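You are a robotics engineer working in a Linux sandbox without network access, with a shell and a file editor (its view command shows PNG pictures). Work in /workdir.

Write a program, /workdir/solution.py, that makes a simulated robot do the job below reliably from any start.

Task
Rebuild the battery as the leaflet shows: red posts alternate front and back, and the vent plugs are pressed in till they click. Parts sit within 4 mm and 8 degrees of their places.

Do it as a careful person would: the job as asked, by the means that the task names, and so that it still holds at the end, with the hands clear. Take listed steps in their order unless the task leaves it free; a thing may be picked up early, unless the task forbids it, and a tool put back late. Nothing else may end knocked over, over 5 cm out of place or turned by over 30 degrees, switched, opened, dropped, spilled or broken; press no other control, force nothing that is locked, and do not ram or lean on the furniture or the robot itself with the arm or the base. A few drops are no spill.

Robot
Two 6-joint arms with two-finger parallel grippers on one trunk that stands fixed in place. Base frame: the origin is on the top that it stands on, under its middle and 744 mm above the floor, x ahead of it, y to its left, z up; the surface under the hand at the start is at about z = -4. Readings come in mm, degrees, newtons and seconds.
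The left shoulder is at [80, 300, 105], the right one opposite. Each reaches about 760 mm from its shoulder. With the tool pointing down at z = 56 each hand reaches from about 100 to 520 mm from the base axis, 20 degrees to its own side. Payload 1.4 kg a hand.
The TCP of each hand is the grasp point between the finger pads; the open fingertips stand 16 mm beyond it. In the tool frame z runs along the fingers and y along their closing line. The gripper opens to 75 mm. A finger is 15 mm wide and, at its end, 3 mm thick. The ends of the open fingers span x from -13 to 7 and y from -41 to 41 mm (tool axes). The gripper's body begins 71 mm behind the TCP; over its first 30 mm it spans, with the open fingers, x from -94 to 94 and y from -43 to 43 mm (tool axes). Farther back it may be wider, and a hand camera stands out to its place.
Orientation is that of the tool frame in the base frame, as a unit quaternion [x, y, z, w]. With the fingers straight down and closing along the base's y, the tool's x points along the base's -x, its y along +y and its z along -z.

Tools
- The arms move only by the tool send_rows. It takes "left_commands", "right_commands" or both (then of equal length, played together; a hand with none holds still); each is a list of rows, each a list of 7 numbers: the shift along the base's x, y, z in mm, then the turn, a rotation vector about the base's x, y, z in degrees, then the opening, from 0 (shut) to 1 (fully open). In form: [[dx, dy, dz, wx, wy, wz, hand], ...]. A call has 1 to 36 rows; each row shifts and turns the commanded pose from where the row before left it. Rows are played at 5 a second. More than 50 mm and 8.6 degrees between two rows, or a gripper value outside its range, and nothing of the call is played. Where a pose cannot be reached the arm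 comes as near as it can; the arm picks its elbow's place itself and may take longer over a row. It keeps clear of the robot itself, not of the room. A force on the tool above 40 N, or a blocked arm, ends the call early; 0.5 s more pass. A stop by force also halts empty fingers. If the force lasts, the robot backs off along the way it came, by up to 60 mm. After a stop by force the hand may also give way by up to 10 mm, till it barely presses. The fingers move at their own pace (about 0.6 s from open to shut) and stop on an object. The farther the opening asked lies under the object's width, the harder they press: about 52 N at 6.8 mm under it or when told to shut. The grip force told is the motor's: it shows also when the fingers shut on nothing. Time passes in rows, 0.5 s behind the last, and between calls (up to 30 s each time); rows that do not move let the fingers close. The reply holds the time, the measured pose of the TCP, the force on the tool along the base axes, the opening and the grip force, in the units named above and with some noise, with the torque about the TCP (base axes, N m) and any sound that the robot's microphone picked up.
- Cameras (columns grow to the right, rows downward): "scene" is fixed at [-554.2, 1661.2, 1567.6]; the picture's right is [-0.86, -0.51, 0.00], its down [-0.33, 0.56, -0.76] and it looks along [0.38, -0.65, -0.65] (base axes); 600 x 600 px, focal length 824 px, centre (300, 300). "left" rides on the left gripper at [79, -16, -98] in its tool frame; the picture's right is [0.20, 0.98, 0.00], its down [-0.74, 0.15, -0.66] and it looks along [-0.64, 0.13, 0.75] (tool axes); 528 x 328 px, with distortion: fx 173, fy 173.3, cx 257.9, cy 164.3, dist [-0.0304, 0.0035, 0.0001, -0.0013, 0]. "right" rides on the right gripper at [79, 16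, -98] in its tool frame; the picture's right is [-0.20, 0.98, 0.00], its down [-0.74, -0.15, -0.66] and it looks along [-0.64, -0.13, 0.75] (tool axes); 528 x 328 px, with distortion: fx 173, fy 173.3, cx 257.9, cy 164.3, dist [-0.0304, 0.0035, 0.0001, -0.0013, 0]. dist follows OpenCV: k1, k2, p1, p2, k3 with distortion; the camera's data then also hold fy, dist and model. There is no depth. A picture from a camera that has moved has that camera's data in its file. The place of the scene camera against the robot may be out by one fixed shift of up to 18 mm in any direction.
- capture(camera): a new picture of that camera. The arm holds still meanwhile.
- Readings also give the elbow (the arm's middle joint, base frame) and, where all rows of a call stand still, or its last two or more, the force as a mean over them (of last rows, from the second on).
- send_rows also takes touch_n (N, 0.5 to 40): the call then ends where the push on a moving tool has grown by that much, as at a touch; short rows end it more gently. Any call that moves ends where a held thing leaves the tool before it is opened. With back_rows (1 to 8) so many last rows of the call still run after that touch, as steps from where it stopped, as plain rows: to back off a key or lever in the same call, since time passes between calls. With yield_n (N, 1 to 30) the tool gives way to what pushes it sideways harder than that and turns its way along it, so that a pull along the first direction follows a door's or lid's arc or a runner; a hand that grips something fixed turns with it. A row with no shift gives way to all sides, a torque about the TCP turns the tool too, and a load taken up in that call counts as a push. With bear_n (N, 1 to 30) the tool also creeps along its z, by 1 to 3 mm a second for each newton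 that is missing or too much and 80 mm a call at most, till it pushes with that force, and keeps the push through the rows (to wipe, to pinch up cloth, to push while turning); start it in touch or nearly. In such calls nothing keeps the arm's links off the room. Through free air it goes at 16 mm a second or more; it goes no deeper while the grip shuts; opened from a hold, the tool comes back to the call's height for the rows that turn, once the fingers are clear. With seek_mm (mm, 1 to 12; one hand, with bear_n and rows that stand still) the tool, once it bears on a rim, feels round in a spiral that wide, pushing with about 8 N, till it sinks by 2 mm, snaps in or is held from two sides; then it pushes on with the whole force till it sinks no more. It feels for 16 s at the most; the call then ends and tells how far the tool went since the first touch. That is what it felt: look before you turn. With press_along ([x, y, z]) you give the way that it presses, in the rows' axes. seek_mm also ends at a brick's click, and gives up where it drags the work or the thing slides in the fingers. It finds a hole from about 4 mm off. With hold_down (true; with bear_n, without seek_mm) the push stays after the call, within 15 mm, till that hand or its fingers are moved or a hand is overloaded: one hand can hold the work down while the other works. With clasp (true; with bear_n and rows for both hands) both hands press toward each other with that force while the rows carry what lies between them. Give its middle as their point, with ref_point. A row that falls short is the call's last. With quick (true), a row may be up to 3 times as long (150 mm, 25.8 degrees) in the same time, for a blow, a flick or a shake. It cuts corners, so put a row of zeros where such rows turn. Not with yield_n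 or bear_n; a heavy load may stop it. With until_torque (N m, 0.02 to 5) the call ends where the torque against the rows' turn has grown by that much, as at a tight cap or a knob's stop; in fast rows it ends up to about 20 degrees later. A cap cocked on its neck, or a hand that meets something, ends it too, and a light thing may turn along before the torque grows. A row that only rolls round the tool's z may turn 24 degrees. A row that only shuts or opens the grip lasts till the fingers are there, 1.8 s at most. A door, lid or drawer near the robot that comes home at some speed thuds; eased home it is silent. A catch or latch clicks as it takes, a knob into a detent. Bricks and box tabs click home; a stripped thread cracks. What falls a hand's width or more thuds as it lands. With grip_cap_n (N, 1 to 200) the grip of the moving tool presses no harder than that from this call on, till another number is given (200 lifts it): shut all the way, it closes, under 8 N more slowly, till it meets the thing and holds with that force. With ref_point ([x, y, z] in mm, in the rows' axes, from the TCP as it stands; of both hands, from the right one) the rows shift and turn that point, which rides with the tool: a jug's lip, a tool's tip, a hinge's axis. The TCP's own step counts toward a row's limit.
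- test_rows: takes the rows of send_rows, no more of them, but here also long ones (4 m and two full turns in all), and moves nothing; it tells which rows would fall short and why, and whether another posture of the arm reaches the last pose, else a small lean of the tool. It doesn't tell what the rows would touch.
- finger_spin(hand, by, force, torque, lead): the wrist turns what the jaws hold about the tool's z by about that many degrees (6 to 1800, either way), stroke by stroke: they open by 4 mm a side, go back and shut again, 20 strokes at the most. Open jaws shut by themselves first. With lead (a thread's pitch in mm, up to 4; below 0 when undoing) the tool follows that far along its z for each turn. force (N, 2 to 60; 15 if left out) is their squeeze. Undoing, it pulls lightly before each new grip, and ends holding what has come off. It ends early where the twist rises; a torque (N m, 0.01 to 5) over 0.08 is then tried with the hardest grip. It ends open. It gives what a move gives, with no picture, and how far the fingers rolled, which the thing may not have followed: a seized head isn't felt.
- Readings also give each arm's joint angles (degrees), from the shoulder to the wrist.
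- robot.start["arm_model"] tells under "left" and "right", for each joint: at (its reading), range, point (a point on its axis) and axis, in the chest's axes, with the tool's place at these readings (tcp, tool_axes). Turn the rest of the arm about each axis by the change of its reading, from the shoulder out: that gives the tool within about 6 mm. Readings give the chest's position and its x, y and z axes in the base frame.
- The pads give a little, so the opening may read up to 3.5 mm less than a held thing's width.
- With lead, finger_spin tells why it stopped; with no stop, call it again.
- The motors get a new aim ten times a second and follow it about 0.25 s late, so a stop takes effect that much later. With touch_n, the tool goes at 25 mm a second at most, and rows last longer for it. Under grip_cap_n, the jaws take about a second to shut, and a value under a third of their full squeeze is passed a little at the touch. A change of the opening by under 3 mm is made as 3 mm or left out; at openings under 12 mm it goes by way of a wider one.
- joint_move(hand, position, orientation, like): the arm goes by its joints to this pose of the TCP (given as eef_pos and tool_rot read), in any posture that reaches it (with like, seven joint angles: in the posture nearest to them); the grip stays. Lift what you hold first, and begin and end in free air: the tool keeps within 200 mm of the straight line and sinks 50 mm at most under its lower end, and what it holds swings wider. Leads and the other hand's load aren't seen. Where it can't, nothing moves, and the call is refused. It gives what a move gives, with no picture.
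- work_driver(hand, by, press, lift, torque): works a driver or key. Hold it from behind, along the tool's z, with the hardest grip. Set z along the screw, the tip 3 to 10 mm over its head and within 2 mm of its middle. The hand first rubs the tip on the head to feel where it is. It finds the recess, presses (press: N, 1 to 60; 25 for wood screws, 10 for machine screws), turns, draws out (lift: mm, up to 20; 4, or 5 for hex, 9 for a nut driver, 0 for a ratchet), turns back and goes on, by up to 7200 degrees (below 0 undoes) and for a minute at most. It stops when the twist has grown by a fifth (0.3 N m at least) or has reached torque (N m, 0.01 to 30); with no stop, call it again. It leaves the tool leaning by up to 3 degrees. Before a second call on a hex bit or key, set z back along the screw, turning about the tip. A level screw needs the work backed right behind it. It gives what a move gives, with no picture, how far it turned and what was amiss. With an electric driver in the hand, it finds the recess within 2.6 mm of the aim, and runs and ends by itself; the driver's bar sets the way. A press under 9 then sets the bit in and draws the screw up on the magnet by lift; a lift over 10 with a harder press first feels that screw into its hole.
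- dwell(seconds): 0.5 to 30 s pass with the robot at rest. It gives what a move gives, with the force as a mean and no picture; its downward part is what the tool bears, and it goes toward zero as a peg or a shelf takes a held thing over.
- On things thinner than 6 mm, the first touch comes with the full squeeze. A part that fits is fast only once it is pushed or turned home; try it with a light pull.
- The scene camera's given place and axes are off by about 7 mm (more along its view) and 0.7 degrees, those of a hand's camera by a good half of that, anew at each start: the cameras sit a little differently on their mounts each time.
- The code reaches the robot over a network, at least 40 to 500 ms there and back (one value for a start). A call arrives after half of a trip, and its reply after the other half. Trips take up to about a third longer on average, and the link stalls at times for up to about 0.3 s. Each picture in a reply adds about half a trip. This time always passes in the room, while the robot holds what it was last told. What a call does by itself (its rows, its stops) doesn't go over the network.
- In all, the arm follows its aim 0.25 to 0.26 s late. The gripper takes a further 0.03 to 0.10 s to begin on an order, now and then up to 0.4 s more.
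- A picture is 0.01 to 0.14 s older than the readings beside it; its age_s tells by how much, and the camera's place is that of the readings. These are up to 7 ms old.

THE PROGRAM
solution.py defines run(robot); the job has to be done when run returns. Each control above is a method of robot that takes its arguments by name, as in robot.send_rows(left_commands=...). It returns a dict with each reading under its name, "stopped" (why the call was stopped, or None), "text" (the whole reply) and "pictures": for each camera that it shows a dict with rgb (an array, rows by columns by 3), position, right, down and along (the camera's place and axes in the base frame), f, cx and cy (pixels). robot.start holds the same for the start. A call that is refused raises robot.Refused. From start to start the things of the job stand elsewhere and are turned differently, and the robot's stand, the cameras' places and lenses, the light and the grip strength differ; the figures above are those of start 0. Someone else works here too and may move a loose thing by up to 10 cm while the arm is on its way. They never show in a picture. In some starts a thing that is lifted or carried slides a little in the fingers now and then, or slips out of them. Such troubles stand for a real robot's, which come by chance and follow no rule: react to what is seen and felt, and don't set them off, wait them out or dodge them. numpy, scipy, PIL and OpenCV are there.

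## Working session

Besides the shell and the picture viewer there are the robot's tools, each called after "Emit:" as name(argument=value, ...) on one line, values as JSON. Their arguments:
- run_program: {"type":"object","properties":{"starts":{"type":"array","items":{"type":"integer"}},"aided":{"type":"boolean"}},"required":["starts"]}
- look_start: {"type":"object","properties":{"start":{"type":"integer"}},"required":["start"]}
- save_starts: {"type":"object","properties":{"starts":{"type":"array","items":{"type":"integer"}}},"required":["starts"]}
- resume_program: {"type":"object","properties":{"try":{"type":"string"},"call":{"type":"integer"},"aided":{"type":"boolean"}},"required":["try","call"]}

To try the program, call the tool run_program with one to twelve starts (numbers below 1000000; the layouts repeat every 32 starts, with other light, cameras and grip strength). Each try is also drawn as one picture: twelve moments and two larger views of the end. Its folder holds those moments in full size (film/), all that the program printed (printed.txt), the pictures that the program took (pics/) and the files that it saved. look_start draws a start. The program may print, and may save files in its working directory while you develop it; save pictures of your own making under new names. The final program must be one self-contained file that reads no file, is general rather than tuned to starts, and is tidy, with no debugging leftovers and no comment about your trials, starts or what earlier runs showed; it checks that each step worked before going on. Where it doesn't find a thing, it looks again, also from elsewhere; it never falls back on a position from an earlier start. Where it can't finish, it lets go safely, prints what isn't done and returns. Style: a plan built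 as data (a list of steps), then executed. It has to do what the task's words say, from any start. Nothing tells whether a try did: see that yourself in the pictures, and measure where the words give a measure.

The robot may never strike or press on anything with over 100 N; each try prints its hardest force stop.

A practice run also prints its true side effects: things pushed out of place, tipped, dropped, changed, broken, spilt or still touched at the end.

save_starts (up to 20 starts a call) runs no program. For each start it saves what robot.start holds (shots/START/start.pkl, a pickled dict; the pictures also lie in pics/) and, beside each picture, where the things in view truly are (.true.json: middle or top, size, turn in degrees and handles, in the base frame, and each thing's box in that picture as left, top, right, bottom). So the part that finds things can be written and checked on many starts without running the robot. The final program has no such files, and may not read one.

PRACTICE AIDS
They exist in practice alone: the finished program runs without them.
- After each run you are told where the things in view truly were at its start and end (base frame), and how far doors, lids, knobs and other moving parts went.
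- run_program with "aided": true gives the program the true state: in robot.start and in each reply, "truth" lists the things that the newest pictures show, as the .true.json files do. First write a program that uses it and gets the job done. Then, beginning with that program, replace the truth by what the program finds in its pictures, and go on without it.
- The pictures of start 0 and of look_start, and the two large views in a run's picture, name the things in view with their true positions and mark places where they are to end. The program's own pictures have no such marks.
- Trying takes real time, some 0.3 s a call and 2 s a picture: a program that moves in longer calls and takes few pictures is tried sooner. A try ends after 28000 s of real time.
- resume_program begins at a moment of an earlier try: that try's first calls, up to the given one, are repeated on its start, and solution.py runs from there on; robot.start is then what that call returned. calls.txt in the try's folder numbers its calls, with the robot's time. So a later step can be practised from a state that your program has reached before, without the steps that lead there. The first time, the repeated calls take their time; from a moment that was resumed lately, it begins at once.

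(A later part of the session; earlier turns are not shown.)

```bash
cd /workdir/dev; cat src/h_plan.py src/g_world.py; cat q7.py
```

```text
# --------------------------------------------------------------------------------------------------
# Choosing grips and routes
# --------------------------------------------------------------------------------------------------


@dataclass(eq=False)
class Grip:
    """A way to hold a part: the tool's pose in the part's axes before and after the fingers shut, and
    the opening before and in the hold. A pack that is held by its posts may slowly droop."""
    tool: np.ndarray
    final: np.ndarray
    opening: float
    width: float
    cost: float
    by_posts: bool


def pinches(point, closings, tilts, depths, width, spare, cost=0.0, lean=0.0, twist=0.0, by_posts=False):
    """Grips at a point of a part. The fingers close along lines of these headings, are tilted so far
    from the part's top and reach so deep beyond the point; the first depth is the best. Shutting them
    takes out any lean and twists the part."""
    def tool(closing, askew, tilt, depth):
        return pose(turn(2, closing - 90.0) @ turn(0, askew) @ turn(1, tilt) @ TOOL_DOWN, point) @ shift(z=depth - FINGER[0, 0])

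    return [Grip(tool(closing + flip, lean, tilt, depth), tool(closing + flip + twist, 0.0, tilt, depth),
                 width + spare, width, cost + 1.5 * rank, by_posts)
            for closing in closings for flip in (0.0, 180.0) for rank, depth in enumerate(depths) for tilt in tilts]


def pack_grips():
    """Grips across a pack's plates and, for one that lies flat, grips from its top to its bottom."""
    grips = pinches((0, 0, 6), [0], fan(60, 10), (8, 3), 23.0, 16.0)
    grips += pinches((0, 0, -22), [0], fan(180, 20), (8,), 23.0, 16.0, 2.0)
    for side in (-1, 1):
        grips += pinches((0, 22 * side, 6), [0], fan(120, 15), (8,), 23.0, 16.0, 2.5)
        face = pose(turn(1, 90.0 * side), (0.0, 0.0, -18.9))
        grips += [replace(grip, tool=face @ grip.tool, final=face @ grip.final)
                  for aside in (-8, 0, 8) for grip in pinches((0, aside, 0), [0], fan(50, 10), (5, 1), 71.8, 3.2, 10.0)]
    return grips


def post_grips():
    """Grips that hold a pack by one post or both; low down, the fingers may meet the straps first."""
    clear, low, body = [], [], Shape(50.0)
    body.box((-13.5, -40.0, -56.0), (13.5, 40.0, 24.5), ANY)
    for height, cost in ((40, 4.0), (35, 6.0), (45, 5.0)):
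        clear += pinches((0, 0, height), [90], fan(150, 10), (10, 7), 59.0, 13.0, cost, by_posts=True)
        for side in (-1, 1):
            for skew in fan(45, 15):
                clear += pinches((0, POST_OFFSET * side, height), [90 + skew], fan(150, 15), (8,), 9.0, 12.0,
                                 cost + 8.0 + abs(skew) / 10, by_posts=True)
    for height in (27, 31, 35):
        low += pinches((0, 0, height), [90], fan(150, 10), (10, 7), 61.5, 10.5, 11.0, by_posts=True)
    return unhindered(body, clear) + unhindered(PACK, low)


def lid_grips():
    grips = pinches((0, 0, 7), [0], fan(50, 10), (3.5, 1.5, -0.5), 46.0, 8.0)
    for x in CELLS[2:4]:
        grips += pinches((x, 0, 7), ROUND[2:7], fan(50, 10), (3.5, 1.5, -0.5), 17.0, 8.0, 2.0)
    return grips


def link_grips():
    grips = pinches((0, 0, 0), [0], fan(180, 10), (4, 1.5, -1), 45.0, 9.0)
    for side in (-1, 1):
        for top in (0, 180):
            ring = (side * PITCH / 2, 0, 0)
            grips += pinches(ring, [76, 90, 104], top + fan(40, 10), (4, 1.5, -1), 16.0, 9.0, 2.0)
            for twist in (-20, 20):
                grips += pinches(ring, [90 - 1.9 * twist], top + fan(40, 10), (4, 1.5), 16.0, 9.0, 9.0, twist=twist)
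            for lean in (-15, 15):
                grips += pinches(ring, [75, 90, 105], top + fan(30, 15), (2, 0), 16.0, 9.0, 9.0, lean)
    return grips


def sliding_grips():
    """The shut fingers set down beside a link, to slide it out of a place where it can't be gripped."""
    spots = [(x, y) for x in (-PITCH / 2, 0, PITCH / 2) for y in (-15, 15)] + [(-31, 0), (31, 0)]
    return [replace(grip, final=grip.tool) for x, y in spots for top in (0, 180) for lean in fan(36, 12)
            for grip in pinches((x, y, 0), ROUND, top + fan(24, 12), (1.5,), 0.0, 0.0, 14.0 + abs(x * y) / 70, lean)]


def round_grips(height, depths):
    grips = pinches((0, 0, height), ROUND[:1], fan(180, 7.5), depths, 17.8, 9.0)
    grips += pinches((0, 0, height), ROUND[1:], fan(180, 15), depths, 17.8, 9.0)
    for lean in (-20, 20):
        grips += pinches((0, 0, height), ROUND, fan(180, 15), depths[1:], 17.8, 11.0, 9.0, lean)
    return grips


def unhindered(shape, grips):
    """The grips in which the part itself is not in the gripper's way."""
    hulls = {width: gripper_hull(width + 1.0) for width in {(grip.width + grip.opening) / 2 for grip in grips}}
    return [grip for grip in grips for hull in [hulls[(grip.width + grip.opening) / 2]]
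            if (shape.distance(apply(grip.tool, hull[:, :3])) > np.maximum(hull[:, 3] - 6.0, 0.3)).all()]


ROUND = np.arange(0.0, 180.0, 22.5)
GRIPS = {PACK: unhindered(PACK, pack_grips()), LID: unhindered(LID, lid_grips()), LINK: unhindered(LINK, link_grips()),
         PLUG: round_grips(5.8, (4.5, 2, -0.5)), COVER: round_grips(3.0, (7, 4, 0))}
LAST_RESORTS = {PACK: post_grips(), LINK: sliding_grips()}
ANY_TURN = pose(turn(2, np.arange(0.0, 360.0, 22.5)))
SYMMETRIES = {PACK: ANY_TURN[:1], LID: ANY_TURN[::8], PLUG: ANY_TURN, COVER: ANY_TURN,
              LINK: np.vstack([ANY_TURN[::8], ANY_TURN[::8] @ pose(turn(0, 180.0))])}
RELAY_RESTS = {PACK: turn(1, [0, 90, -90]), LID: STANDING, LINK: turn(0, [0, 180, 25, -25, 155, -155]),
               PLUG: turn(0, [0, 90, 115]), COVER: turn(0, [0, 90, 115])}
LIFT = 35.0
STRETCHED = 58.0    # the elbow angle below which the arm is hard to place


def fingertips(tools, openings):
    """Where the two fingertips are (... x 2 x 3)."""
    across = tools[..., None, :3, 1] * np.multiply.outer(openings, [[-0.5], [0.5]])
    return apply(tools, [(0.0, 0.0, FINGER[0, 0])]) + across


def arm_room(world, arm, joints, opening, hull, without):
    """The room that the arm and the hull (points in tool axes, and the room they need) have to spare."""
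    tools, balls = arm.tool_at(joints), arm.calibration.links(joints)
    points, outer = apply(tools, hull[:, :3]), np.flatnonzero(hull[:, 3] > 10.0)[::2]
    own = (norm(points[:, outer, None] - balls[:, None, :7:2]).min(2) - np.minimum(hull[outer, 3], 20.0)).min(1) - 35.0
    points, wanted = np.concatenate([points, balls[:, 10:]], 1), np.append(hull[:, 3], [LINK_RADIUS] * (balls.shape[1] - 10))
    beside = (norm(points[..., :2] - arm_base(arm.hand)[:2] * [1, -1]) - wanted).min(1) - 52.0
    return np.min([world.room(points, wanted, without), own, beside, 0.5 * body_margin(arm.hand, joints, opening) - 4.5], 0)


def posture_costs(arm, tools, tops, openings):
    """How awkward it is to hold the tool so and to raise it to the tops; infinite where that can't be done."""
    tilt, margin = angle_between(tools[..., :3, 2], -UP), np.full(tools.shape[:-2], 8.0)
    able, openings = (tilt < 76.0) & (np.abs(tools[..., 2, 1]) < 0.72), np.broadcast_to(openings, tilt.shape)
    costs = (tilt / 25.0) ** 2
    for poses in (tools, tops):
        joints = arm.joints_for(poses[able])
        margin[able] = np.min([joint_margin(joints), fold_margin(arm.hand, joints, openings[able]), margin[able]], 0)
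        costs[able] += (np.maximum(STRETCHED - joints[:, 2], 0.0) / 20.0) ** 2
        able &= margin > 1.5
    return np.where(able, costs + 0.25 * (8.0 - margin), np.inf)


def crowding_costs(world, arm, tools, tops, openings, without):
    """How tight it is for the gripper at these poses and on its way to the tops; infinite where it won't fit."""
    room, ways = np.full(len(tools), 10.0), difference(tops, tools) if len(tools) else None
    for opening in set(openings):
        hull = gripper_hull(opening)
        for share in (0.0, 0.3, 1.0):
            free = np.flatnonzero(np.equal(openings, opening) & (room > -world.SQUEEZE))
            for batch in (free[k:k + 200] for k in range(0, len(free), 200)):
                joints = arm.joints_for(nudged(tools[batch], share * ways[batch]))
                room[batch] = np.minimum(room[batch], arm_room(world, arm, joints, opening, hull, without))
    return np.where(room > -world.SQUEEZE, 4.0 / (1.0 + np.maximum(room, 0.0)) - 5.0 * np.minimum(room, 0.0), np.inf)


@dataclass
class Move:
    """One part taken from where it is to a goal, in one grip. It enters the goal over the last entry mm.
    While it is off the ground, origin is where it came from."""
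    cost: float
    thing: Thing
    arm: Arm
    grip: Grip
    goal: np.ndarray
    entry: float
    origin: np.ndarray = None


class Planner:
    """Finds the moves that are open for one thing."""

    def __init__(self, world, arms, thing, ignored=(), grips=GRIPS):
        self.world, self.thing, self.without, self.starts = world, thing, (thing, *ignored), []
        every, self.sliding = np.array(grips[thing.shape]), grips is LAST_RESORTS and thing.shape is LINK
        poses, openings = thing.pose @ np.array([grip.tool for grip in every]), np.array([grip.opening for grip in every])
        for arm in arms:
            able = np.isfinite(posture_costs(arm, poses, poses, openings))
            if able.any():
                self._add_starts(arm, every[able], poses[able], openings[able])

    def _add_starts(self, arm, grips, tools, openings):
        tops = arm.eased(lifted(tools, LIFT), openings, 1.6)
        costs = posture_costs(arm, tools, tops, openings) + 0.1 * norm(difference(tops, lifted(tools, LIFT)))
        costs += [grip.cost for grip in grips]
        for hand, tool, opening in self.thing.failures:
            steps, apart = difference(tools, tool), norm(fingertips(tools, openings)[:, None] - fingertips(tool, opening)[:, None])
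            costs += 1.0 + 5.0 * (hand == arm.hand) * ramp(-norm(steps[:, 3:]) - norm(steps[:, :3]), -50.0, -5.0)
            costs += 5.0 * ramp(-apart.min((1, 2)), -20.0, -5.0)
        able = np.isfinite(costs)
        costs[able] += crowding_costs(self.world, arm, tools[able], tops[able], openings[able], self.without)
        able = costs < costs.min() + 18.0
        if able.any():
            self.starts.append((arm, grips[able], costs[able]))

    def moves(self, goals, entry, checks):
        """The best move of each arm to each of these poses, best first."""
        found = []
        for arm, grips, start_costs in self.starts:
            finals = np.array([grip.final for grip in grips])
            short = release_height(self.thing.shape, finals, entry)
            rises, widths = np.maximum(entry + 14.0 - short, 25.0), np.array([grip.width + 5.0 for grip in grips])
            start_costs = start_costs + np.where(short < 42.0, 0.05 * short, np.inf)
            for batch in np.array_split(goals, len(goals) * len(grips) // 8000 + 1):
                tools = lifted(batch[:, None] @ finals, short)
                tops = lifted(tools, rises)
                costs = start_costs + (2.0 if entry else 1.0) * posture_costs(arm, tools, tops, widths)
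                if self.sliding:
                    behind = finals[:, :2] @ [0.0, 0.0, FINGER[0, 0], 1.0]
                    behind[:, 0] -= np.clip(behind[:, 0], -PITCH / 2, PITCH / 2)
                    costs[unit((inv(self.thing.pose) @ batch)[:, :2, 3]) @ unit(behind).T > -0.9] = np.inf
                goal, grip = np.nonzero(np.isfinite(costs) & (np.argsort(np.argsort(costs, 1), 1) < checks))
                costs = costs[goal, grip] + crowding_costs(self.world, arm, tools[goal, grip], tops[goal, grip], widths[grip],
                                                           self.without)
                for k in set(goal[np.isfinite(costs)]):
                    best = np.argmin(np.where(goal == k, costs, np.inf))
                    found.append(Move(costs[best], self.thing, arm, grips[grip[best]], batch[k], entry))
        return sorted(found, key=lambda move: move.cost)


def release_height(shape, grips, entry):
    """How far above its seat a part is let go: the fingers don't fit into a cell beside a pack."""
    tips = apply(grips, [(x, 0.0, FINGER[0, 0]) for x in FINGER[0, 1:3]])[..., 2].min(-1)
    return np.maximum(PACK_DEPTH + 2.5 - tips, 0.0) * (shape is PACK and entry > 0)


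def elbow_room(world, thing, points):
    """How far points on the bench (... x 3) are from everything but the thing."""
    room = world.distance(points).astype(float)
    for other in world.things:
        if other is not thing:
            local = apply(inv(other.pose), points + 9.0 * UP)
            room = np.minimum(room, norm(local - np.clip(local, other.shape.low, other.shape.high)))
    return room


def resting_poses(world, thing, rest, near, count=8):
    """Poses in which the thing can be put down on the bare bench in this way, on a few spots near a point."""
    spots = np.mgrid[130:480:20, -520:640:20, 0:1].reshape(3, -1).T.astype(float)
    spots = spots[np.min([norm(spots - arm_base(hand) * [1, 1, 0]) for hand in SIDE], 0) > 170.0]
    room = elbow_room(world, thing, spots)
    costs, found = np.where(room > thing.shape.high[:2].min() + 14.0, norm(spots - near) - 4.0 * room, np.inf), []
    turns, outline = turn(2, np.arange(0.0, 360.0, 30.0)) @ rest, lattice(thing.shape.low, thing.shape.high, 20.0)
    while len(found) < count and np.isfinite(costs.min()):
        spot = spots[np.argmin(costs)]
        poses = pose(turns, spot - UP * (thing.shape.edges[:, :3] @ rest[2]).min())
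        poses = poses[elbow_room(world, thing, apply(poses, outline) * [1, 1, 0]).min(1) > 12.0]
        found += [poses] * bool(len(poses))
        costs[norm(spots - spot) < (70.0 if len(poses) else 25.0)] = np.inf
    return np.vstack(found + [np.zeros((0, 4, 4))])


def tilt_to_go(shape, rot):
    tilt = angle_between(rot[:3, 2], UP)
    return min(tilt, 180.0 - tilt) if shape is LINK else tilt


def slid_poses(world, thing):
    """Poses nearby to which the thing can be slid without meeting anything."""
    outline = apply(thing.pose, thing.shape.edges[:, :3]) * [1, 1, 0]
    ways = 55.0 * turn(2, np.arange(0.0, 360.0, 20.0))[..., 0]
    room = elbow_room(world, thing, outline + (np.linspace(0.0, 1.0, 6)[:, None, None] * ways)[:, :, None]).min(2)
    return pose(np.eye(3), ways[room.min(0) > np.clip(room[0] - 1.0, 0.0, 6.0)]) @ thing.pose


def relays(world, planner, seat):
    """A few good moves that put the thing down on the bench, no further from upright than it is now.
    A small part that is let go aslant tips onto its nearest face."""
    thing = planner.thing
    if planner.sliding:
        yield from planner.moves(slid_poses(world, thing), 0.0, 12)
        return
    for rest in RELAY_RESTS[thing.shape]:
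        if tilt_to_go(thing.shape, rest) < tilt_to_go(thing.shape, thing.pose) + (55.0 if thing.shape is PACK else 10.0):
            moves = planner.moves(resting_poses(world, thing, rest, 0.7 * seat[:3, 3] + 0.3 * thing.place), 0.0, 6)
            for _ in range(8):
                if moves:
                    yield moves[0]
                    steps = difference(np.array([move.goal for move in moves]), moves[0].goal)
                    moves = [move for move, step in zip(moves, steps) if norm(step * [1, 1, 1, 2, 2, 2]) > 110.0]


def resting_place(world, move, goal, detour):
    """Where the arm can put its part down as it now sits in the fingers, upright if it can.
    Any other place than the goal costs the detour."""
    planner, grip = Planner(world, [], move.thing), replace(move.grip, final=inv(move.arm.held))
    planner.starts.append((move.arm, np.array([grip]), np.zeros(1)))
    others = np.vstack([resting_poses(world, move.thing, rest, goal[:3, 3], 12) for rest in (np.eye(3), goal[:3, :3])])
    options = [(each.cost + 0.25 * tilt_to_go(move.thing.shape, each.goal) + extra, each.goal)
               for goals, extra in ((goal[None], 0.0), (others, detour)) for each in planner.moves(goals, 0.0, 1)]
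    return min(options, key=lambda option: option[0])[1] if options else goal


def onward_cost(world, arms, relay, seats, entry):
    """What it will cost to take a part on to its seat from where this move leaves it."""
    left, place = Thing(relay.thing.shape, relay.goal), relay.goal[:3, 3]
    tilt = tilt_to_go(left.shape, left.pose)
    if left.shape is PACK and tilt > 45.0:
        upright = resting_poses(world, relay.thing, np.eye(3), place, 3)
        costs = [9.0 + move.cost for move in Planner(world, arms, left, [relay.thing], LAST_RESORTS).moves(upright, 0.0, 3)]
    else:
        costs = [move.cost for move in Planner(world, arms, left, [relay.thing]).moves(seats, entry, 100 // len(seats))]
    return min(costs + [30.0 + 0.3 * tilt + 0.05 * norm(place - seats[0, :3, 3])])


def next_move(world, arms, things, seat, entry):
    """The move that takes one of the things to the seat, or else one after which it can be gripped anew."""
    shape = things[0].shape
    seats, planners, best, total = seat @ SYMMETRIES[shape], [], None, np.inf
    for thing in things:
        if total > 7.0:
            planners.append(Planner(world, arms, thing))
            for move in planners[-1].moves(seats, entry, 300 // len(seats))[:1]:
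                if move.cost < total:
                    best, total = move, move.cost
    if total > 18.0 and shape in LAST_RESORTS:
        planners += [Planner(world, arms, thing, grips=LAST_RESORTS) for thing in things]
    for planner in planners:
        for move in relays(world, planner, seat) if total > 12.0 and planner.starts else ():
            if move.cost + 9.0 < total:
                cost = move.cost + 3.0 + onward_cost(world, arms, move, seats, entry)
                if cost < total:
                    best, total = move, cost
    return best


def visible_share(arm, tool, thing, others):
    """How much of the thing's near side the camera sees from this pose of the tool."""
    eye, skin = (tool @ arm.calibration.mount)[:3, 3], thing.shape.skin[::len(thing.shape.skin) // 60 + 1]
    points = apply(thing.pose, skin[:, :3])
    points = np.vstack([eye, points[np.sum((eye - points) * (skin[:, 3:6] @ thing.pose[:3, :3].T), 1) > 0.0]])
    hidden = np.zeros(len(points) - 1, bool)
    for other in [Thing(gripper_shape(arm.opening), tool), *others]:
        if norm(other.place - thing.place) < 250.0:
            local = apply(inv(other.pose), points)
            hidden |= other.shape.hides(local[0], local[1:])
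    end_on = ramp(abs(unit(eye - thing.place) @ thing.pose[:3, 2]), 0.0, 0.75) if thing.shape is COVER else 1.0
    return (1.0 - hidden.mean()) * end_on


def viewpoint(world, arm, thing, wished):
    """A pose of the tool from which the camera sees the thing well: the wished one if that will do."""
    others = [other for other in world.things if other is not thing]
    best, least = wished, 40.0 * (0.7 - visible_share(arm, wished, thing, others))
    if least > 0.0:
        rots = (turn(2, np.arange(0.0, 360.0, 30.0))[:, None] @ turn(1, [0.0, 25.0, -25.0]) @ TOOL_DOWN).reshape(-1, 3, 3)
        tools = arm.eased(np.vstack([pose(rots, wished[:3, 3] + height * UP) for height in (10.0, 90.0)]), arm.opening, 2.0)
        costs = 0.3 * posture_costs(arm, tools, tools, arm.opening) + 0.01 * norm(difference(tools, wished))
        costs += crowding_costs(world, arm, tools, lifted(tools, -8.0), [arm.opening] * len(tools), ())
        for tool, cost in zip(tools[costs < 12.0], costs[costs < 12.0]):
            cost += 40.0 * (0.7 - visible_share(arm, tool, thing, others))
            if cost < least:
                best, least = tool, cost
    return best


def route(world, arm, end, hull, without):
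    """A path from where the arm is to these joint readings, raised as far as it takes to keep clear."""
    hull, opening = hull + [0.0, 0.0, 0.0, 10.0], max(arm.opening, arm.width)

    def leg(*stops):
        path = np.vstack([joint_line(a, b, 16.0) for a, b in zip(stops, stops[1:])])
        unfolded = 12.0 * fold_margin(arm.hand, path, opening) - 15.0
        room = np.minimum(arm_room(world, arm, path, opening, hull, without), unfolded)
        return len(path) + 0.15 * np.sum((10.0 - room) ** 2), list(stops)

    def higher(joints, height):
        return np.clip(arm.near(lifted(arm.tool_at(joints), height)), JOINT_LOW, JOINT_HIGH) if height else joints

    def climb(joints, share):
        options = (higher(joints, height) for height in (0.0, 45.0, 100.0))
        return [leg(joints, via, via + share * (HIGH - via) * [0, 1, 1, 1, 1, 0]) for via in options]

    best = (np.inf, None)
    for share in (0.0, 0.3, 0.6, 1.0):
        descents = climb(end, share)
        for up, first in climb(arm.aim, share):
            for down, last in descents:
                if up + down + len(joint_line(first[-1], last[-1], 16.0)) < best[0]:
                    best = min(best, (up + down + leg(first[-1], last[-1])[0], first + last[::-1]), key=lambda each: each[0])
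    stops = best[1]
    return np.vstack([joint_line(a, b) for a, b in zip(stops, stops[1:]) if norm(a - b) > 0.2] + [end])


class World:
    """What is on the bench: the known things and the distance to everything else."""

    FAR, SQUEEZE = 72.0, 7.0

    def __init__(self, things, heights):
        self.things, self.heights = things, heights
        cell, back = Votes.CELL, round(self.FAR / Votes.CELL)
        self.field, squares = np.zeros((125,) + heights.shape, np.int8), []
        for level, layer in enumerate(self.field):
            solid = heights >= cell * max(level, 1)
            outside, inside = (cell * cv2.distanceTransform(np.uint8(each), cv2.DIST_L2, 5) - 1.5 for each in (~solid, solid))
            squares = [np.clip(outside, 0.0, self.FAR) ** 2] + squares[:back]
            nearest = np.min([each + (cell * down) ** 2 for down, each in enumerate(squares)], 0)
            layer[:] = np.where(solid, -np.minimum(np.minimum(inside, heights - cell * level), self.FAR), np.sqrt(nearest))

    def distance(self, points):
        cubes = np.round((points - np.append(AREA[0], 0.0)) / Votes.CELL).astype(int)
        return self.field.ravel()[np.clip(cubes, 0, np.array(self.field.shape[::-1]) - 1) @ self.field.strides[::-1]]

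    def room(self, points, wanted, without=()):
        """For each set of points (n x m x 3): the least by which they have more room than wanted (up to 10 mm)."""
        room = np.minimum(np.minimum(self.distance(points) - wanted, 4.0 * (points[..., 2] - wanted)), 10.0).min(1)
        low, high = (points - wanted[:, None]).min(1), (points + wanted[:, None]).max(1)
        for thing in self.things:
            shape = thing.shape
            near = np.flatnonzero((norm(np.clip(thing.place, low, high) - thing.place) < shape.radius + room) & (room > -self.SQUEEZE))
            if len(near) and thing not in without:
                local = apply(inv(thing.pose), points[near])
                boxed = norm(local - np.clip(local, shape.low, shape.high))
                which, point = np.nonzero(boxed - wanted < room[near, None])
                if len(which):
                    distance = np.maximum(shape.distance(local[which, point]), np.where(boxed > 0, boxed, -9.0)[which, point])
                    np.minimum.at(room, near[which], distance - wanted[point])
        return room


def lattice(low, high, spacing):
    """Points on the surface of a box."""
    steps = [np.linspace(a, b, int(np.ceil(abs(b - a) / spacing)) + 1) for a, b in zip(low, high)]
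    points = np.stack(np.meshgrid(*steps), -1).reshape(-1, 3)
    return points[(np.isclose(points, low) | np.isclose(points, high)).any(1)]


def gripper_hull(opening):
    """Points on the gripper in tool axes, each with the room that it needs (n x 4)."""
    pieces = []
    for z in (14.0, 10.0, 5.0, 0.0, -7.0, -15.0, -24.0, -34.0, -44.0, -54.0):
        back, front, thickness = (np.interp(-z, -FINGER[:, 0], FINGER[:, k]) for k in (1, 2, 3))
        ring = lattice((back, opening / 2, z), (front, opening / 2 + thickness, z), 8.0 - 0.25 * z)
        pieces += [(ring * [1, side, 1], 1.8 - 0.07 * z) for side in (-1, 1)]
    pieces += [(lattice((-87, -34, -76), (0, 34, -76), 18.0), 16.0), (lattice((-82, -10, -98), (-82, 10, -98), 20.0), 20.0),
               (lattice((-44, 0, -150), (-44, 0, -110), 20.0), 36.0), (lattice((0, 0, -120), (60, 0, -120), 20.0), 22.0),
               (lattice((86, -17, -110), (86, 17, -110), 20.0), 27.0)]
    return np.vstack([np.column_stack([points, np.full(len(points), room)]) for points, room in pieces])
from dl import *
class FR:
    def __init__(s,d): s.start=readlog(d)[0][2]
for s in map(int,sys.argv[1:]):
  Ps,err,G=pickle.load(open(DS[s]+'/cal.pkl','rb')); r=FR(DS[s]); arms=[Arm(r,h) for h in SIDE]
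  for a in arms: a.calibration.errors=err[a.hand]
  th=[t for t in things_of(s) if t.score>.45]; t0=time.time(); W=World(th,np.load(DS[s]+'/H.npy')); case=th[0]; loose=th[1:]; o='== %d'%s
  for t in loose: t.pose=settled(t)
  for st in build_plan():
    seat=case.pose@st.seat; t0=time.time(); o+=' '
    for k in range(5):
        c=sorted([t for t in loose if t.shape is st.shape],key=lambda t:norm(t.place-case.place))
        if not c: o+='none'; break
        m=next_move(W,arms,c,seat,st.entry)
        if m is None: t=c[0]; o+='FAIL%s(%d)%s'%(NAME[t.shape],angle_between(t.pose[:3,2],UP),t.place.round()); t.pose=seat; loose.remove(t); break
        t=m.thing
        if m.cost>12 or not m.entry or k: o+='%s(%d)%s%d:%d>%d/%.0f'%(NAME[t.shape][:2],angle_between(t.pose[:3,2],UP),m.arm.hand[0],m.grip.width,angle_between((t.pose@m.grip.tool)[:3,2],-UP),angle_between((m.goal@m.grip.final)[:3,2],-UP),m.cost)
        else: o+='.'
        t.pose=m.goal
        if m.entry: loose.remove(t); break
        if t.shape in (PLUG,COVER,LINK):
            a=angle_between(t.pose[:3,2],UP); t.pose=pose(from_rotvec(unit(np.cross(UP,t.pose[:3,2]))*(round(a/90)*90-a))@t.pose[:3,:3],t.place); t.pose[2,3]-=apply(t.pose,t.shape.edges[:,:3])[:,2].min()
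        t.pose=settled(t); o+='+(%d)'%angle_between(t.pose[:3,2],UP)
    if time.time()-t0>4: o+='[%.0fs]'%(time.time()-t0)
  print(o,flush=True)
```

Emit:
run_program(starts=[7,39], aided=true)

```text
start 7: the program ran to its end; ended at 373 s after 297 calls; force stops 0; side effects: none; picture: runs/034_start7/film.png
truly, at the start (base frame, mm): lead plate pack middle [73.0, -136.0, 52.0], turned -99.0 degrees; lead plate pack middle [478.0, -48.0, 18.0], turned 178.0 degrees; lead plate pack middle [404.0, -135.0, 52.0], turned 97.0 degrees; lead plate pack middle [314.0, 63.0, 60.0], turned -41.0 degrees; lead plate pack middle [407.0, 19.0, 60.0], turned 92.0 degrees; lead plate pack middle [383.0, -320.0, 52.0], turned -171.0 degrees; battery lid middle [457.0, -576.0, 21.0], turned 0.0 degrees; lead link middle [126.0, -251.0, 3.0], turned 105.0 degrees; lead link middle [405.0, -229.0, 3.0], turned 158.0 degrees; lead link middle [277.0, -481.0, 9.0], turned 92.0 degrees; lead link middle [141.0, -402.0, 3.0], turned 99.0 degrees; lead link middle [510.0, -494.0, 3.0], turned -155.0 degrees; plus terminal cover middle [379.0, -654.0, 14.0], turned -162.0 degrees; vent plug middle [292.0, -361.0, 10.0], turned -48.0 degrees; vent plug middle [310.0, -468.0, 16.0], turned 91.0 degrees; vent plug middle [310.0, -508.0, 16.0], turned 91.0 degrees
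truly, at the end (base frame, mm): lead plate pack middle [73.0, -136.0, 52.0], turned -99.0 degrees; lead plate pack middle [478.0, -48.0, 18.0], turned 178.0 degrees; lead plate pack middle [404.0, -135.0, 52.0], turned 97.0 degrees; lead plate pack middle [314.0, 63.0, 60.0], turned -41.0 degrees; lead plate pack middle [407.0, 19.0, 60.0], turned 92.0 degrees; lead plate pack middle [383.0, -320.0, 52.0], turned -171.0 degrees; battery lid middle [457.0, -576.0, 21.0], turned 0.0 degrees; lead link middle [126.0, -251.0, 3.0], turned 105.0 degrees; lead link middle [405.0, -229.0, 3.0], turned 158.0 degrees; lead link middle [277.0, -481.0, 9.0], turned 92.0 degrees; lead link middle [141.0, -402.0, 3.0], turned 99.0 degrees; lead link middle [510.0, -494.0, 3.0], turned -155.0 degrees; plus terminal cover middle [379.0, -654.0, 14.0], turned -162.0 degrees; vent plug middle [310.0, -468.0, 16.0], turned 91.0 degrees; vent plug middle [310.0, -508.0, 16.0], turned 91.0 degrees; vent plug middle [311.0, -548.0, 16.0], turned 91.0 degrees

start 39: the program ran to its end; ended at 275 s after 297 calls; force stops 0; side effects: none; picture: runs/034_start39/film.png
truly, at the start (base frame, mm): lead plate pack middle [73.0, -136.0, 49.0], turned -99.0 degrees; lead plate pack middle [478.0, -48.0, 15.0], turned 178.0 degrees; lead plate pack middle [404.0, -135.0, 49.0], turned 97.0 degrees; lead plate pack middle [314.0, 63.0, 57.0], turned -41.0 degrees; lead plate pack middle [407.0, 19.0, 57.0], turned 92.0 degrees; lead plate pack middle [383.0, -320.0, 49.0], turned -171.0 degrees; battery lid middle [457.0, -576.0, 18.0], turned 0.0 degrees; lead link middle [126.0, -251.0, -1.0], turned 105.0 degrees; lead link middle [405.0, -229.0, -1.0],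 turned 158.0 degrees; lead link middle [277.0, -481.0, 5.0], turned 92.0 degrees; lead link middle [141.0, -402.0, -1.0], turned 99.0 degrees; lead link middle [510.0, -494.0, -1.0], turned -155.0 degrees; plus terminal cover middle [379.0, -654.0, 11.0], turned -162.0 degrees; vent plug middle [292.0, -361.0, 7.0], turned -48.0 degrees; vent plug middle [310.0, -468.0, 12.0], turned 91.0 degrees; vent plug middle [310.0, -508.0, 12.0], turned 91.0 degrees
truly, at the end (base frame, mm): lead plate pack middle [73.0, -136.0, 49.0], turned -99.0 degrees; lead plate pack middle [478.0, -48.0, 15.0], turned 178.0 degrees; lead plate pack middle [404.0, -135.0, 49.0], turned 97.0 degrees; lead plate pack middle [314.0, 63.0, 57.0], turned -41.0 degrees; lead plate pack middle [407.0, 19.0, 57.0], turned 92.0 degrees; lead plate pack middle [383.0, -320.0, 49.0], turned -171.0 degrees; battery lid middle [457.0, -576.0, 18.0], turned 0.0 degrees; lead link middle [126.0, -251.0, -1.0], turned 105.0 degrees; lead link middle [405.0, -229.0, -1.0], turned 158.0 degrees; lead link middle [277.0, -481.0, 5.0], turned 92.0 degrees; lead link middle [141.0, -402.0, -1.0], turned 99.0 degrees; lead link middle [510.0, -494.0, -1.0], turned -155.0 degrees; plus terminal cover middle [379.0, -654.0, 11.0], turned -162.0 degrees; vent plug middle [310.0, -468.0, 12.0], turned 91.0 degrees; vent plug middle [406.0, -706.0, 4.0], turned -68.0 degrees; hood thumb nut middle [235.0, 476.0, 100.0], turned -89.0 degrees
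```

```bash
cd /workdir/dev; cut -c1-170 ../runs/034_start7/trace.txt | head -40; cat dl.py; cat src/j_bench.py
```

```text
99/64 t112   recheck lid [ 455.8 -574.1   23.6] 0.68
99/64 t112   recheck pack [313.8  64.3  63.5] 0.70
99/64 t112   recheck pack [  73.4 -133.9   54.7] 0.70
99/64 t112   recheck pack [407.8  19.5  62.6] 0.66
99/64 t112   recheck pack [ 404.5 -133.5   55.2] 0.67
99/64 t112   recheck pack [478.2 -46.8  21.3] 0.67
99/64 t112   recheck pack [ 382.1 -318.7   55.6] 0.70
99/64 t112   recheck plug [ 309.0 -466.2   18.8] 0.83
99/64 t112   recheck plug [ 404.6 -704.5    9.8] 0.74
99/64 t112   recheck plug [ 310.9 -586.3   18.5] 0.80
99/64 t112   recheck plug [ 310.2 -546.2   18.7] 0.79
99/64 t112   recheck plug [ 309.6 -506.3   18.5] 0.80
99/64 t112   recheck cover [ 378.1 -652.6   16.0] 0.83
99/64 t112   recheck link [ 125.5 -249.9    4.8] 0.70
99/64 t112   found plug [ 294.1 -357.8   11.6] 64.63 0.71 
198/128 t247   recheck lid [ 455.4 -573.6   25.1] 0.68
198/128 t247   recheck pack [313.8  63.9  64.3] 0.70
198/128 t247   recheck pack [  73.5 -133.8   55.1] 0.72
198/128 t247   recheck pack [406.7  19.8  63.1] 0.65
198/128 t247   recheck pack [ 404.7 -132.6   54.4] 0.65
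198/128 t247   recheck pack [477.4 -47.1  21.8] 0.68
198/128 t247   recheck pack [ 382.2 -318.7   56.5] 0.70
198/128 t247   recheck plug [ 308.8 -466.5   19.9] 0.82
198/128 t247   recheck plug [ 404.0 -703.5   12.2] 0.74
198/128 t247   recheck plug [ 310.7 -586.2   19.7] 0.78
198/128 t247   recheck plug [ 310.0 -546.3   20.0] 0.80
198/128 t247   recheck plug [ 309.3 -506.4   20.0] 0.83
198/128 t247   recheck cover [ 378.1 -652.8   16.3] 0.84
198/128 t247   recheck link [ 125.8 -249.7    5.7] 0.71
198/128 t247   recheck plug [ 294.1 -357.8   11.6] 0.70
297/192 t372   recheck lid [ 455.1 -574.1   24.9] 0.66
297/192 t372   recheck pack [314.2  64.0  62.6] 0.70
297/192 t372   recheck pack [  73.4 -133.5   54.5] 0.71
297/192 t372   recheck pack [407.8  18.9  62.3] 0.62
297/192 t372   recheck pack [ 404.8 -133.0   54.8] 0.67
297/192 t372   recheck pack [477.8 -46.7  21.9] 0.68
297/192 t372   recheck pack [ 382.2 -318.8   56.4] 0.70
297/192 t372   recheck plug [ 308.7 -466.3   20.5] 0.81
297/192 t372   recheck plug [ 403.9 -703.7   12.2] 0.75
297/192 t372   recheck plug [ 310.5 -586.4   20.0] 0.79
import os; os.environ['OPENBLAS_NUM_THREADS']='1'
import glob,pickle,json,re,time,sys,os
for _f in sorted(glob.glob('/workdir/dev/src/*.py')): exec(compile(open(_f).read(),_f,'exec'))
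from mont import mont
np.set_printoptions(precision=2,suppress=True,linewidth=220)
def startof(d):
    s=int(re.search(r'start(\d+)',d).group(1)); return pickle.load(open(f'/workdir/shots/{s}/start.pkl','rb'))
def loadp(d):
    st=startof(d); cal={h:Calibration(h,st) for h in SIDE}; out=[]
    for f in sorted(glob.glob(d+'/pics/*.png'),key=lambda f:int(f.split('/')[-1].split('_')[0])):
        h=f[:-4].split('_')[-1]
        if h=='scene': continue
        p=json.load(open(f[:-3]+'json')); p['rgb']=cv2.imread(f)[...,::-1].copy()
        v=View(h,p,cal[h],0.); v.file=f; out.append(v)
    return out,cal
def truth(d):
    s=int(re.search(r'start(\d+)',d).group(1))%32; return json.load(open(f'/workdir/shots/{s}/pics/000_scene.true.json'))['things']
def loadc(d):
    vs,cal=loadp(d); Ps,err,P=pickle.load(open(d+'/cal.pkl','rb'))
    for h in SIDE: cal[h].errors=err[h]
    for v in vs: v.pose=cal[v.hand].true_tool(v.joints)@cal[v.hand].mount
    for v,p in zip(vs,Ps): v.pose=p
    return vs,cal
def crop(rgb,x0,y0,x1,y1,s,gamma=1.0,grid=10,pts=None):
    im=cv2.resize((255*(rgb[y0:y1,x0:x1,::-1]/255.)**gamma).astype(np.uint8),None,fx=s,fy=s,interpolation=cv2.INTER_CUBIC)
    if grid:
        for x in range(-(-x0//grid)*grid,x1,grid):
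            X=int((x-x0+.5)*s); cv2.putText(im,str(x),(X-10,10),0,.35,(0,255,255))
            for y in range(-(-y0//grid)*grid,y1,grid):
                Y=int((y-y0+.5)*s); cv2.circle(im,(X,Y),1,(0,255,255),-1)
                if x-x0<grid: cv2.putText(im,str(y),(0,Y+4),0,.35,(0,255,255))
    if pts is not None:
        for p in pts: cv2.circle(im,(int((p[0]-x0+.5)*s*4-2),int((p[1]-y0+.5)*s*4-2)),4,(255,0,255),-1,cv2.LINE_AA,2)
    return im
def tri(obs):
    A=np.zeros((3,3));b=np.zeros(3)
    for o,r in obs: P=np.eye(3)-np.outer(r,r);A+=P;b+=P@o
    X=np.linalg.solve(A,b); return X,np.array([norm(np.cross(X-o,r)) for o,r in obs])
def overlay(v,things,size=330,focus=None,pad=12,g=.7):
    pts=[]
    for t in things:
        P=apply(t.pose,t.shape.outline(apply(inv(t.pose),[v.pose[:3,3]])[0])[0]); pts.append(v.project(P[in_sight(v,P,things)]))
    if focus is False: return crop(v.rgb,0,0,528,328,size/528,g,0,np.vstack(pts+[np.zeros((0,2))]))
    f=v.project(apply(things[0].pose,things[0].shape.skin[:,:3])); c=(f.min(0)+f.max(0))/2; r=min(160,int((f.max(0)-f.min(0)).max()/2+pad))
    x0=int(np.clip(c[0]-r,0,528-2*r));y0=int(np.clip(c[1]-r,0,328-2*r))
    return crop(v.rgb,x0,y0,x0+2*r,y0+2*r,size/(2*r),g,0,np.vstack(pts))
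def readlog(d):
    f=open(d+'/log.pkl','rb'); out=[]
    while True:
        try: out.append(pickle.load(f))
        except Exception:
            for h in SIDE: out[0][2]['pictures'][h]['rgb']=cv2.imread(d+'/pics/000_%s.png'%h)[...,::-1].copy()
            return out
def told(h,r): return pose(Rotation.from_quat(r[h+'_tool_rot']).as_matrix(),r[h+'_eef_pos'])
def jr(h,r):
    j,s=r[h+'_joint angles'],SIDE[h]; return np.array([-s*j[0],j[1],j[3],j[4],s*(j[5]-90),s*j[6]])
def loadrun(d,most=9999):
    L=readlog(d); st=L[0][2]; cal={h:Calibration(h,st) for h in SIDE}; out=[]; last=dict(st)
    fs=sorted(glob.glob(d+'/pics/*.png'),key=lambda f:int(f.split('/')[-1].split('_')[0])); fs=[f for f in fs if '/000_' not in f]
    for n,kw,r in L[1:]:
        if n!='capture': last.update(r); continue
        if len(out)>=most: break
        h=kw['camera']; f=fs.pop(0); assert h in f
        p=dict(r['pictures'][h]); p['rgb']=cv2.imread(f)[...,::-1].copy()
        v=View(h,p,cal[h],0.); v.opening=last[h+'_grip_width']; v.file=f; v.all={k:inverse(k,told(k,last)) for k in SIDE}
        if v.light is None: v.light=[o for o in out if o.hand==h][-1].light
        out.append(v)
    return out,cal
def masks(vs,cal):
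    for v in vs: mask_robot(v,v.pose@inv(cal[v.hand].mount),v.opening,np.vstack([cal[h].links(v.all[h]) for h in SIDE]))
SHAPES={'lead plate pack':PACK,'battery lid':LID,'lead link':LINK,'vent plug':PLUG,'plus terminal cover':COVER}
NAME={PACK:'pack',LID:'lid',LINK:'link',PLUG:'plug',COVER:'cover',CASE:'case'}
def alltruth(d):
    out={}
    for t in truth(d)+[t for n,kw,r in readlog(d)[:98] for t in r.get('truth',[])]:
        if t['name'] in SHAPES: out[tuple(np.round(np.array(t['centre'])/1))]=t
    res=[]
    for t in out.values():
        if not any(norm(np.subtract(t['centre'],o['centre']))<3 for o in res): res.append(t)
    return res
def ds(d):
    """calibrated survey of a run"""
    if isinstance(d,int): d=DS[d]
    vs,cal=loadrun(d,64)
    if not os.path.exists(d+'/cal.pkl'):
        masks(vs,cal); t0=time.time(); calibrate(vs,cal); masks(vs,cal); dt=time.time()-t0; A=[];B=[]
        tr=alltruth(d); z0=min(t['foot_top_z'][0] for t in tr if t['tilt']==0)
        for t in tr:
            if t['tilt']>0: continue
            T=pose(turn(2,t['yaw']+180),np.add(t['centre'],[0,0,-z0])); w=near(vs,T[:3,3],12)
            f=fit(Thing(SHAPES[t['name']],T),w,[14,8,2,1,1,3]); f=fit(f,w,[3,3,3,1,1,3])
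            if f.score>.6: A.append(f.place);B.append(T[:3,3])
        A=np.array(A);B=np.array(B); a,b=(A-A.mean(0))*[1,1,0],(B-B.mean(0))*[1,1,0]; R=turn(2,np.degrees(np.arctan2(np.cross(a,b)[:,2].sum(),(a*b).sum()))); G=pose(R,(B.mean(0)-R@A.mean(0))*[1,1,0])
        print(d,'%.0fs'%dt,len(adjust.debug[1]),len(tr),len(A),'rms',np.sqrt(((apply(G,A)-B)**2).mean(0)),'G',difference(G,np.eye(4))[[0,1,5]],'zero',cal['left'].errors[9:12].round(1),cal['right'].errors[9:12].round(1),flush=True)
        pickle.dump(([v.pose for v in vs],{h:cal[h].errors for h in SIDE},shift(z=z0)@G),open(d+'/cal.pkl','wb'))
    Ps,err,G=pickle.load(open(d+'/cal.pkl','rb'))
    for h in SIDE: cal[h].errors=err[h]
    for v,p in zip(vs,Ps): v.pose=p
    masks(vs,cal)
    return vs,cal,G
def near(vs,p,n):
    ok=[v for v in vs if in_sight(v,np.array([p]),[])[0]]
    return sorted(ok,key=lambda v:norm(v.pose[:3,3]-p))[:n]
DS={int(re.search(r'start(\d+)',f).group(1)):os.path.dirname(f) for f in sorted(glob.glob('/workdir/runs/*/things.pkl'))}
BYNAME={v:k for k,v in NAME.items()}
def things_of(s): return [Thing(BYNAME[n],p,sc) for n,p,sc in pickle.load(open(DS[s]+'/things.pkl','rb'))]
def ortho(vs,z=6,area=((-60,-700),(720,800)),cell=1.6,things=()):
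    area=np.array(area,float); x,y=np.meshgrid(np.arange(area[1,0],area[0,0],-cell),np.arange(area[1,1],area[0,1],-cell),indexing='ij'); P=np.stack([x,y,0*x+z],-1).astype(np.float32)
    acc=np.zeros(P.shape,np.float32); W=np.zeros(x.shape,np.float32)
    for v in vs:
        px=v.project(P).astype(np.float32); w=cv2.remap(v.clear,px,None,0)*(250/norm(P-v.pose[:3,3]))**14
        acc+=cv2.remap(v.rgb,px,None,1)*w[...,None]; W+=w
    im=np.ascontiguousarray((255*(acc/(W[...,None]+1e-30)/255)**.8).astype(np.uint8)[...,::-1])
    for t in things:
        p=((area[1]-t.place[:2])/cell)[::-1].astype(int); cv2.circle(im,tuple(p.tolist()),int(min(t.shape.radius,40)/cell)+3,(255,0,255),1)
    return im
def snaps(d):
    f=open(d+'/snaps.pkl','rb'); out=[]
    while True:
        try: tag,n,P,fo,c,di,cl,th=pickle.load(f)
        except EOFError: return out
        out.append((tag,n,P,[Thing(BYNAME[a],b,s) for a,b,s in th]))
def trace(*a): pass
def snap(*a): pass
def miss(t): return ''


# --------------------------------------------------------------------------------------------------
# Keeping track of the bench
# --------------------------------------------------------------------------------------------------

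SURVEY = np.array([[yaw, -25, 95, 86, 25, -110] for yaw in np.linspace(68, -90, 8)]
                  + [[yaw, 15, 55, 84, 25, -110] for yaw in np.linspace(-68, 48, 6)]
                  + [[25, 5, 75, 86, 0, -65], [-5, 12, 70, 80, -12, -25], [-32, 0, 80, 86, 12, 15], [15, 5, 76, 86, 8, 55]]
                  + [[yaw, 15, 55, 84, -25, 110] for yaw in np.linspace(68, -48, 6)]
                  + [[yaw, -25, 95, 86, -25, 110] for yaw in np.linspace(-68, 90, 8)], float)
PARKED = np.array([0.0, 0.0, 80.0, 80.0, 0.0, 0.0])
SURE = 0.5      # the score from which a part counts as seen
CERTAIN = 0.58  # and from which no better match is looked for
DROOP = 108.0   # how far below the fingers a pack can hang by its posts


def swung_out(arm, joints, degrees):
    return joints + np.eye(6)[0] * degrees * SIDE[arm.hand]


def settled(thing):
    """The thing's pose with a slight tilt taken for noise; a round part's x axis is made level."""
    rot = thing.pose[:3, :3]
    for _ in range(2):
        if thing.shape in (PLUG, COVER):
            level = unit(np.cross(UP, rot[:, 2]) + [1e-6, 0.0, 0.0])
            rot = np.column_stack([level, np.cross(rot[:, 2], level), rot[:, 2]])
        upward = rot[:, np.argmax(np.abs(rot[2]))]
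        upward = upward * np.sign(upward[2])
        if angle_between(upward, UP) < 2.0 + 130.0 / thing.shape.radius:
            rot = from_rotvec(unit(np.cross(upward, UP)) * angle_between(upward, UP)) @ rot
    return pose(rot, thing.place)


class Bench:
    """The robot at its bench: moves the arms clear of everything and knows where the parts are."""

    def __init__(self, robot):
        self.robot, self.arms = robot, [Arm(robot, hand) for hand in SIDE]
        self.arms[1].partner, self.arms[0].partner = self.arms
        self.things, self.fixed, self.lost, self.stations, self.world = [], [], [], {}, None
        self.expected, self.unfinished, self.unclear, self.replanning = None, None, None, False

    @property
    def case(self):
        return self.fixed[0]

    def loose(self, shape):
        return [thing for thing in self.things if thing.shape is shape and thing not in self.fixed]

    def others(self, *things):
        return [other for other in self.things if other not in things]

    def forget(self, thing):
        if thing in self.things:
            self.things.remove(thing)
            self.lost.append(thing)

    def look(self, arm):
        view = View(arm.hand, self.robot.capture(camera=arm.hand)["pictures"][arm.hand], arm.calibration, arm.load)
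        arm.light = view.light = arm.light if view.light is None else view.light
        self.mask(view, arm, [each.joints for each in self.arms])
        return view

    def mask(self, view, arm, postures):
        balls = np.vstack([each.calibration.links(joints) for each, joints in zip(self.arms, postures)])
        mask_robot(view, view.pose @ inv(arm.calibration.mount), arm.width, balls)

    def travel(self, arm, joints, move=None):
        """Takes the arm to these joint readings, with the part of the move in its hand."""
        if joint_margin(joints) < -6.0:
            raise Mishap("it is out of reach")
        hull = gripper_hull(max(arm.opening, arm.width))
        if move:
            skin = apply(arm.held, lattice(move.thing.shape.low, move.thing.shape.high, 25.0))
            hull = np.vstack([hull, np.insert(skin, 3, 3.0, axis=1)])
        if move and move.grip.by_posts:
            hull = np.vstack([hull, np.insert((DROOP - 10.0) * unit(lattice((-2, -2, -2), (2, 2, 2), 1.0)), 3, 10.0, axis=1)])
        arm.regain_command()
        arm.play(route(self.world, arm, joints, hull, [move.thing] if move else []))

    def park(self, but=None):
        for arm in self.arms:
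            if arm is not but and norm(arm.aim - swung_out(arm, PARKED, 75.0)) > 1.0:
                self.travel(arm, swung_out(arm, PARKED, 75.0))

    def sweep(self, stations):
        """New pictures from these stations, each an arm and the number of a survey pose."""
        views = []
        for arm in self.arms:
            arm.regain_command()
        for number in sorted({number for _, number in stations}):
            paths = {arm: joint_line(arm.aim, swung_out(arm, SURVEY[number], 16.0), 42.0) for arm in self.arms}
            play_together({arm: np.vstack([path, path[-1]]) for arm, path in paths.items()})
            for arm in self.arms:
                if (arm, number) in stations:
                    self.stations[arm, number] = self.look(arm)
                    views.append(self.stations[arm, number])
        return views

    def survey(self):
        """Looks over the whole bench; the first time, that also calibrates the arms."""
        if self.world:
            self.park()
        else:
            play_together({arm: joint_line(arm.aim, swung_out(arm, PARKED, 16.0)) for arm in self.arms})
        views = self.sweep([(arm, number) for arm in self.arms for number in range(len(SURVEY))])
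        if not self.world:
            calibrate(views, {arm.hand: arm.calibration for arm in self.arms})
            for (arm, number), view in self.stations.items():
                self.mask(view, arm, [swung_out(each, SURVEY[number], 16.0) for each in self.arms])
        self.take_stock(views, AREA)
        self.world = World(self.things, obstacle_heights(Votes(views, AREA, 150.0, self.things), self.things))

    def look_around(self, place):
        """Looks anew at the surroundings of a place."""
        self.park()
        telling = nearest_views(self.stations.values(), place * [1, 1, 0] + 40.0 * UP, 14)
        views = self.sweep([station for station, view in self.stations.items() if view in telling])
        self.take_stock(views, np.clip(place[:2] + [[-180.0], [180.0]], *AREA))

    def take_stock(self, views, area):
        """Checks the parts in the area against the views, and searches it for missing and doubtful ones.
        A missing part may also have dropped into the seat that it was meant for."""
        hunches = [self.sighted(self.expected, views)] if self.expected else []
        hunches = [hunch for hunch in hunches if hunch.score > CERTAIN]
        for thing in self.others(*self.fixed):
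            if (thing.place[:2] > area[0] + 30.0).all() and (thing.place[:2] < area[1] - 30.0).all():
                seen = self.sighted(thing, views)
                trace('  recheck', NAME[thing.shape], thing.place, seen.score)  #DEV
                if seen.score < CERTAIN or thing.failures:
                    self.forget(thing)
                    hunches.append(seen)
                else:
                    thing.pose, thing.score = settled(seen), seen.score
        for shapes in ((CASE, LID, PACK), (PLUG, COVER, LINK)):
            trusted = [thing.shape for thing in self.things if len(thing.failures) < 3 or thing in self.fixed]
            missing = {shape: KINDS[shape].count - trusted.count(shape) for shape in shapes}
            if max(missing.values()) > 0:
                votes = Votes(views, area, 132.0, self.things)
                for shape in (shape for shape in shapes if missing[shape] > 0):
                    self.add_parts(find_parts(votes, views, shape, missing[shape], self.things, hunches))
        self.fixed = self.fixed or self.loose(CASE)

    def sighted(self, thing, views):
        others = self.others(thing)
        top = thing.place + 0.8 * thing.shape.high[2] * UP * (thing is self.expected)
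        return refined(thing, nearest_views(views, top, 8, others), others, 0.6)

    def add_parts(self, found):
        """Takes these parts on; each keeps the failures of one that was lost at its place."""
        for thing in found:
            trace('  found', NAME[thing.shape], thing.place, angle_between(thing.pose[:3, 2], UP), thing.score, miss(thing))  #DEV
            if thing.score > SURE or thing.shape is CASE:
                before = [lost.failures for lost in self.lost if lost.shape is thing.shape and overlap(lost, thing)]
                self.things.append(Thing(thing.shape, settled(thing), thing.score, list(before[-1]) if before else []))
```

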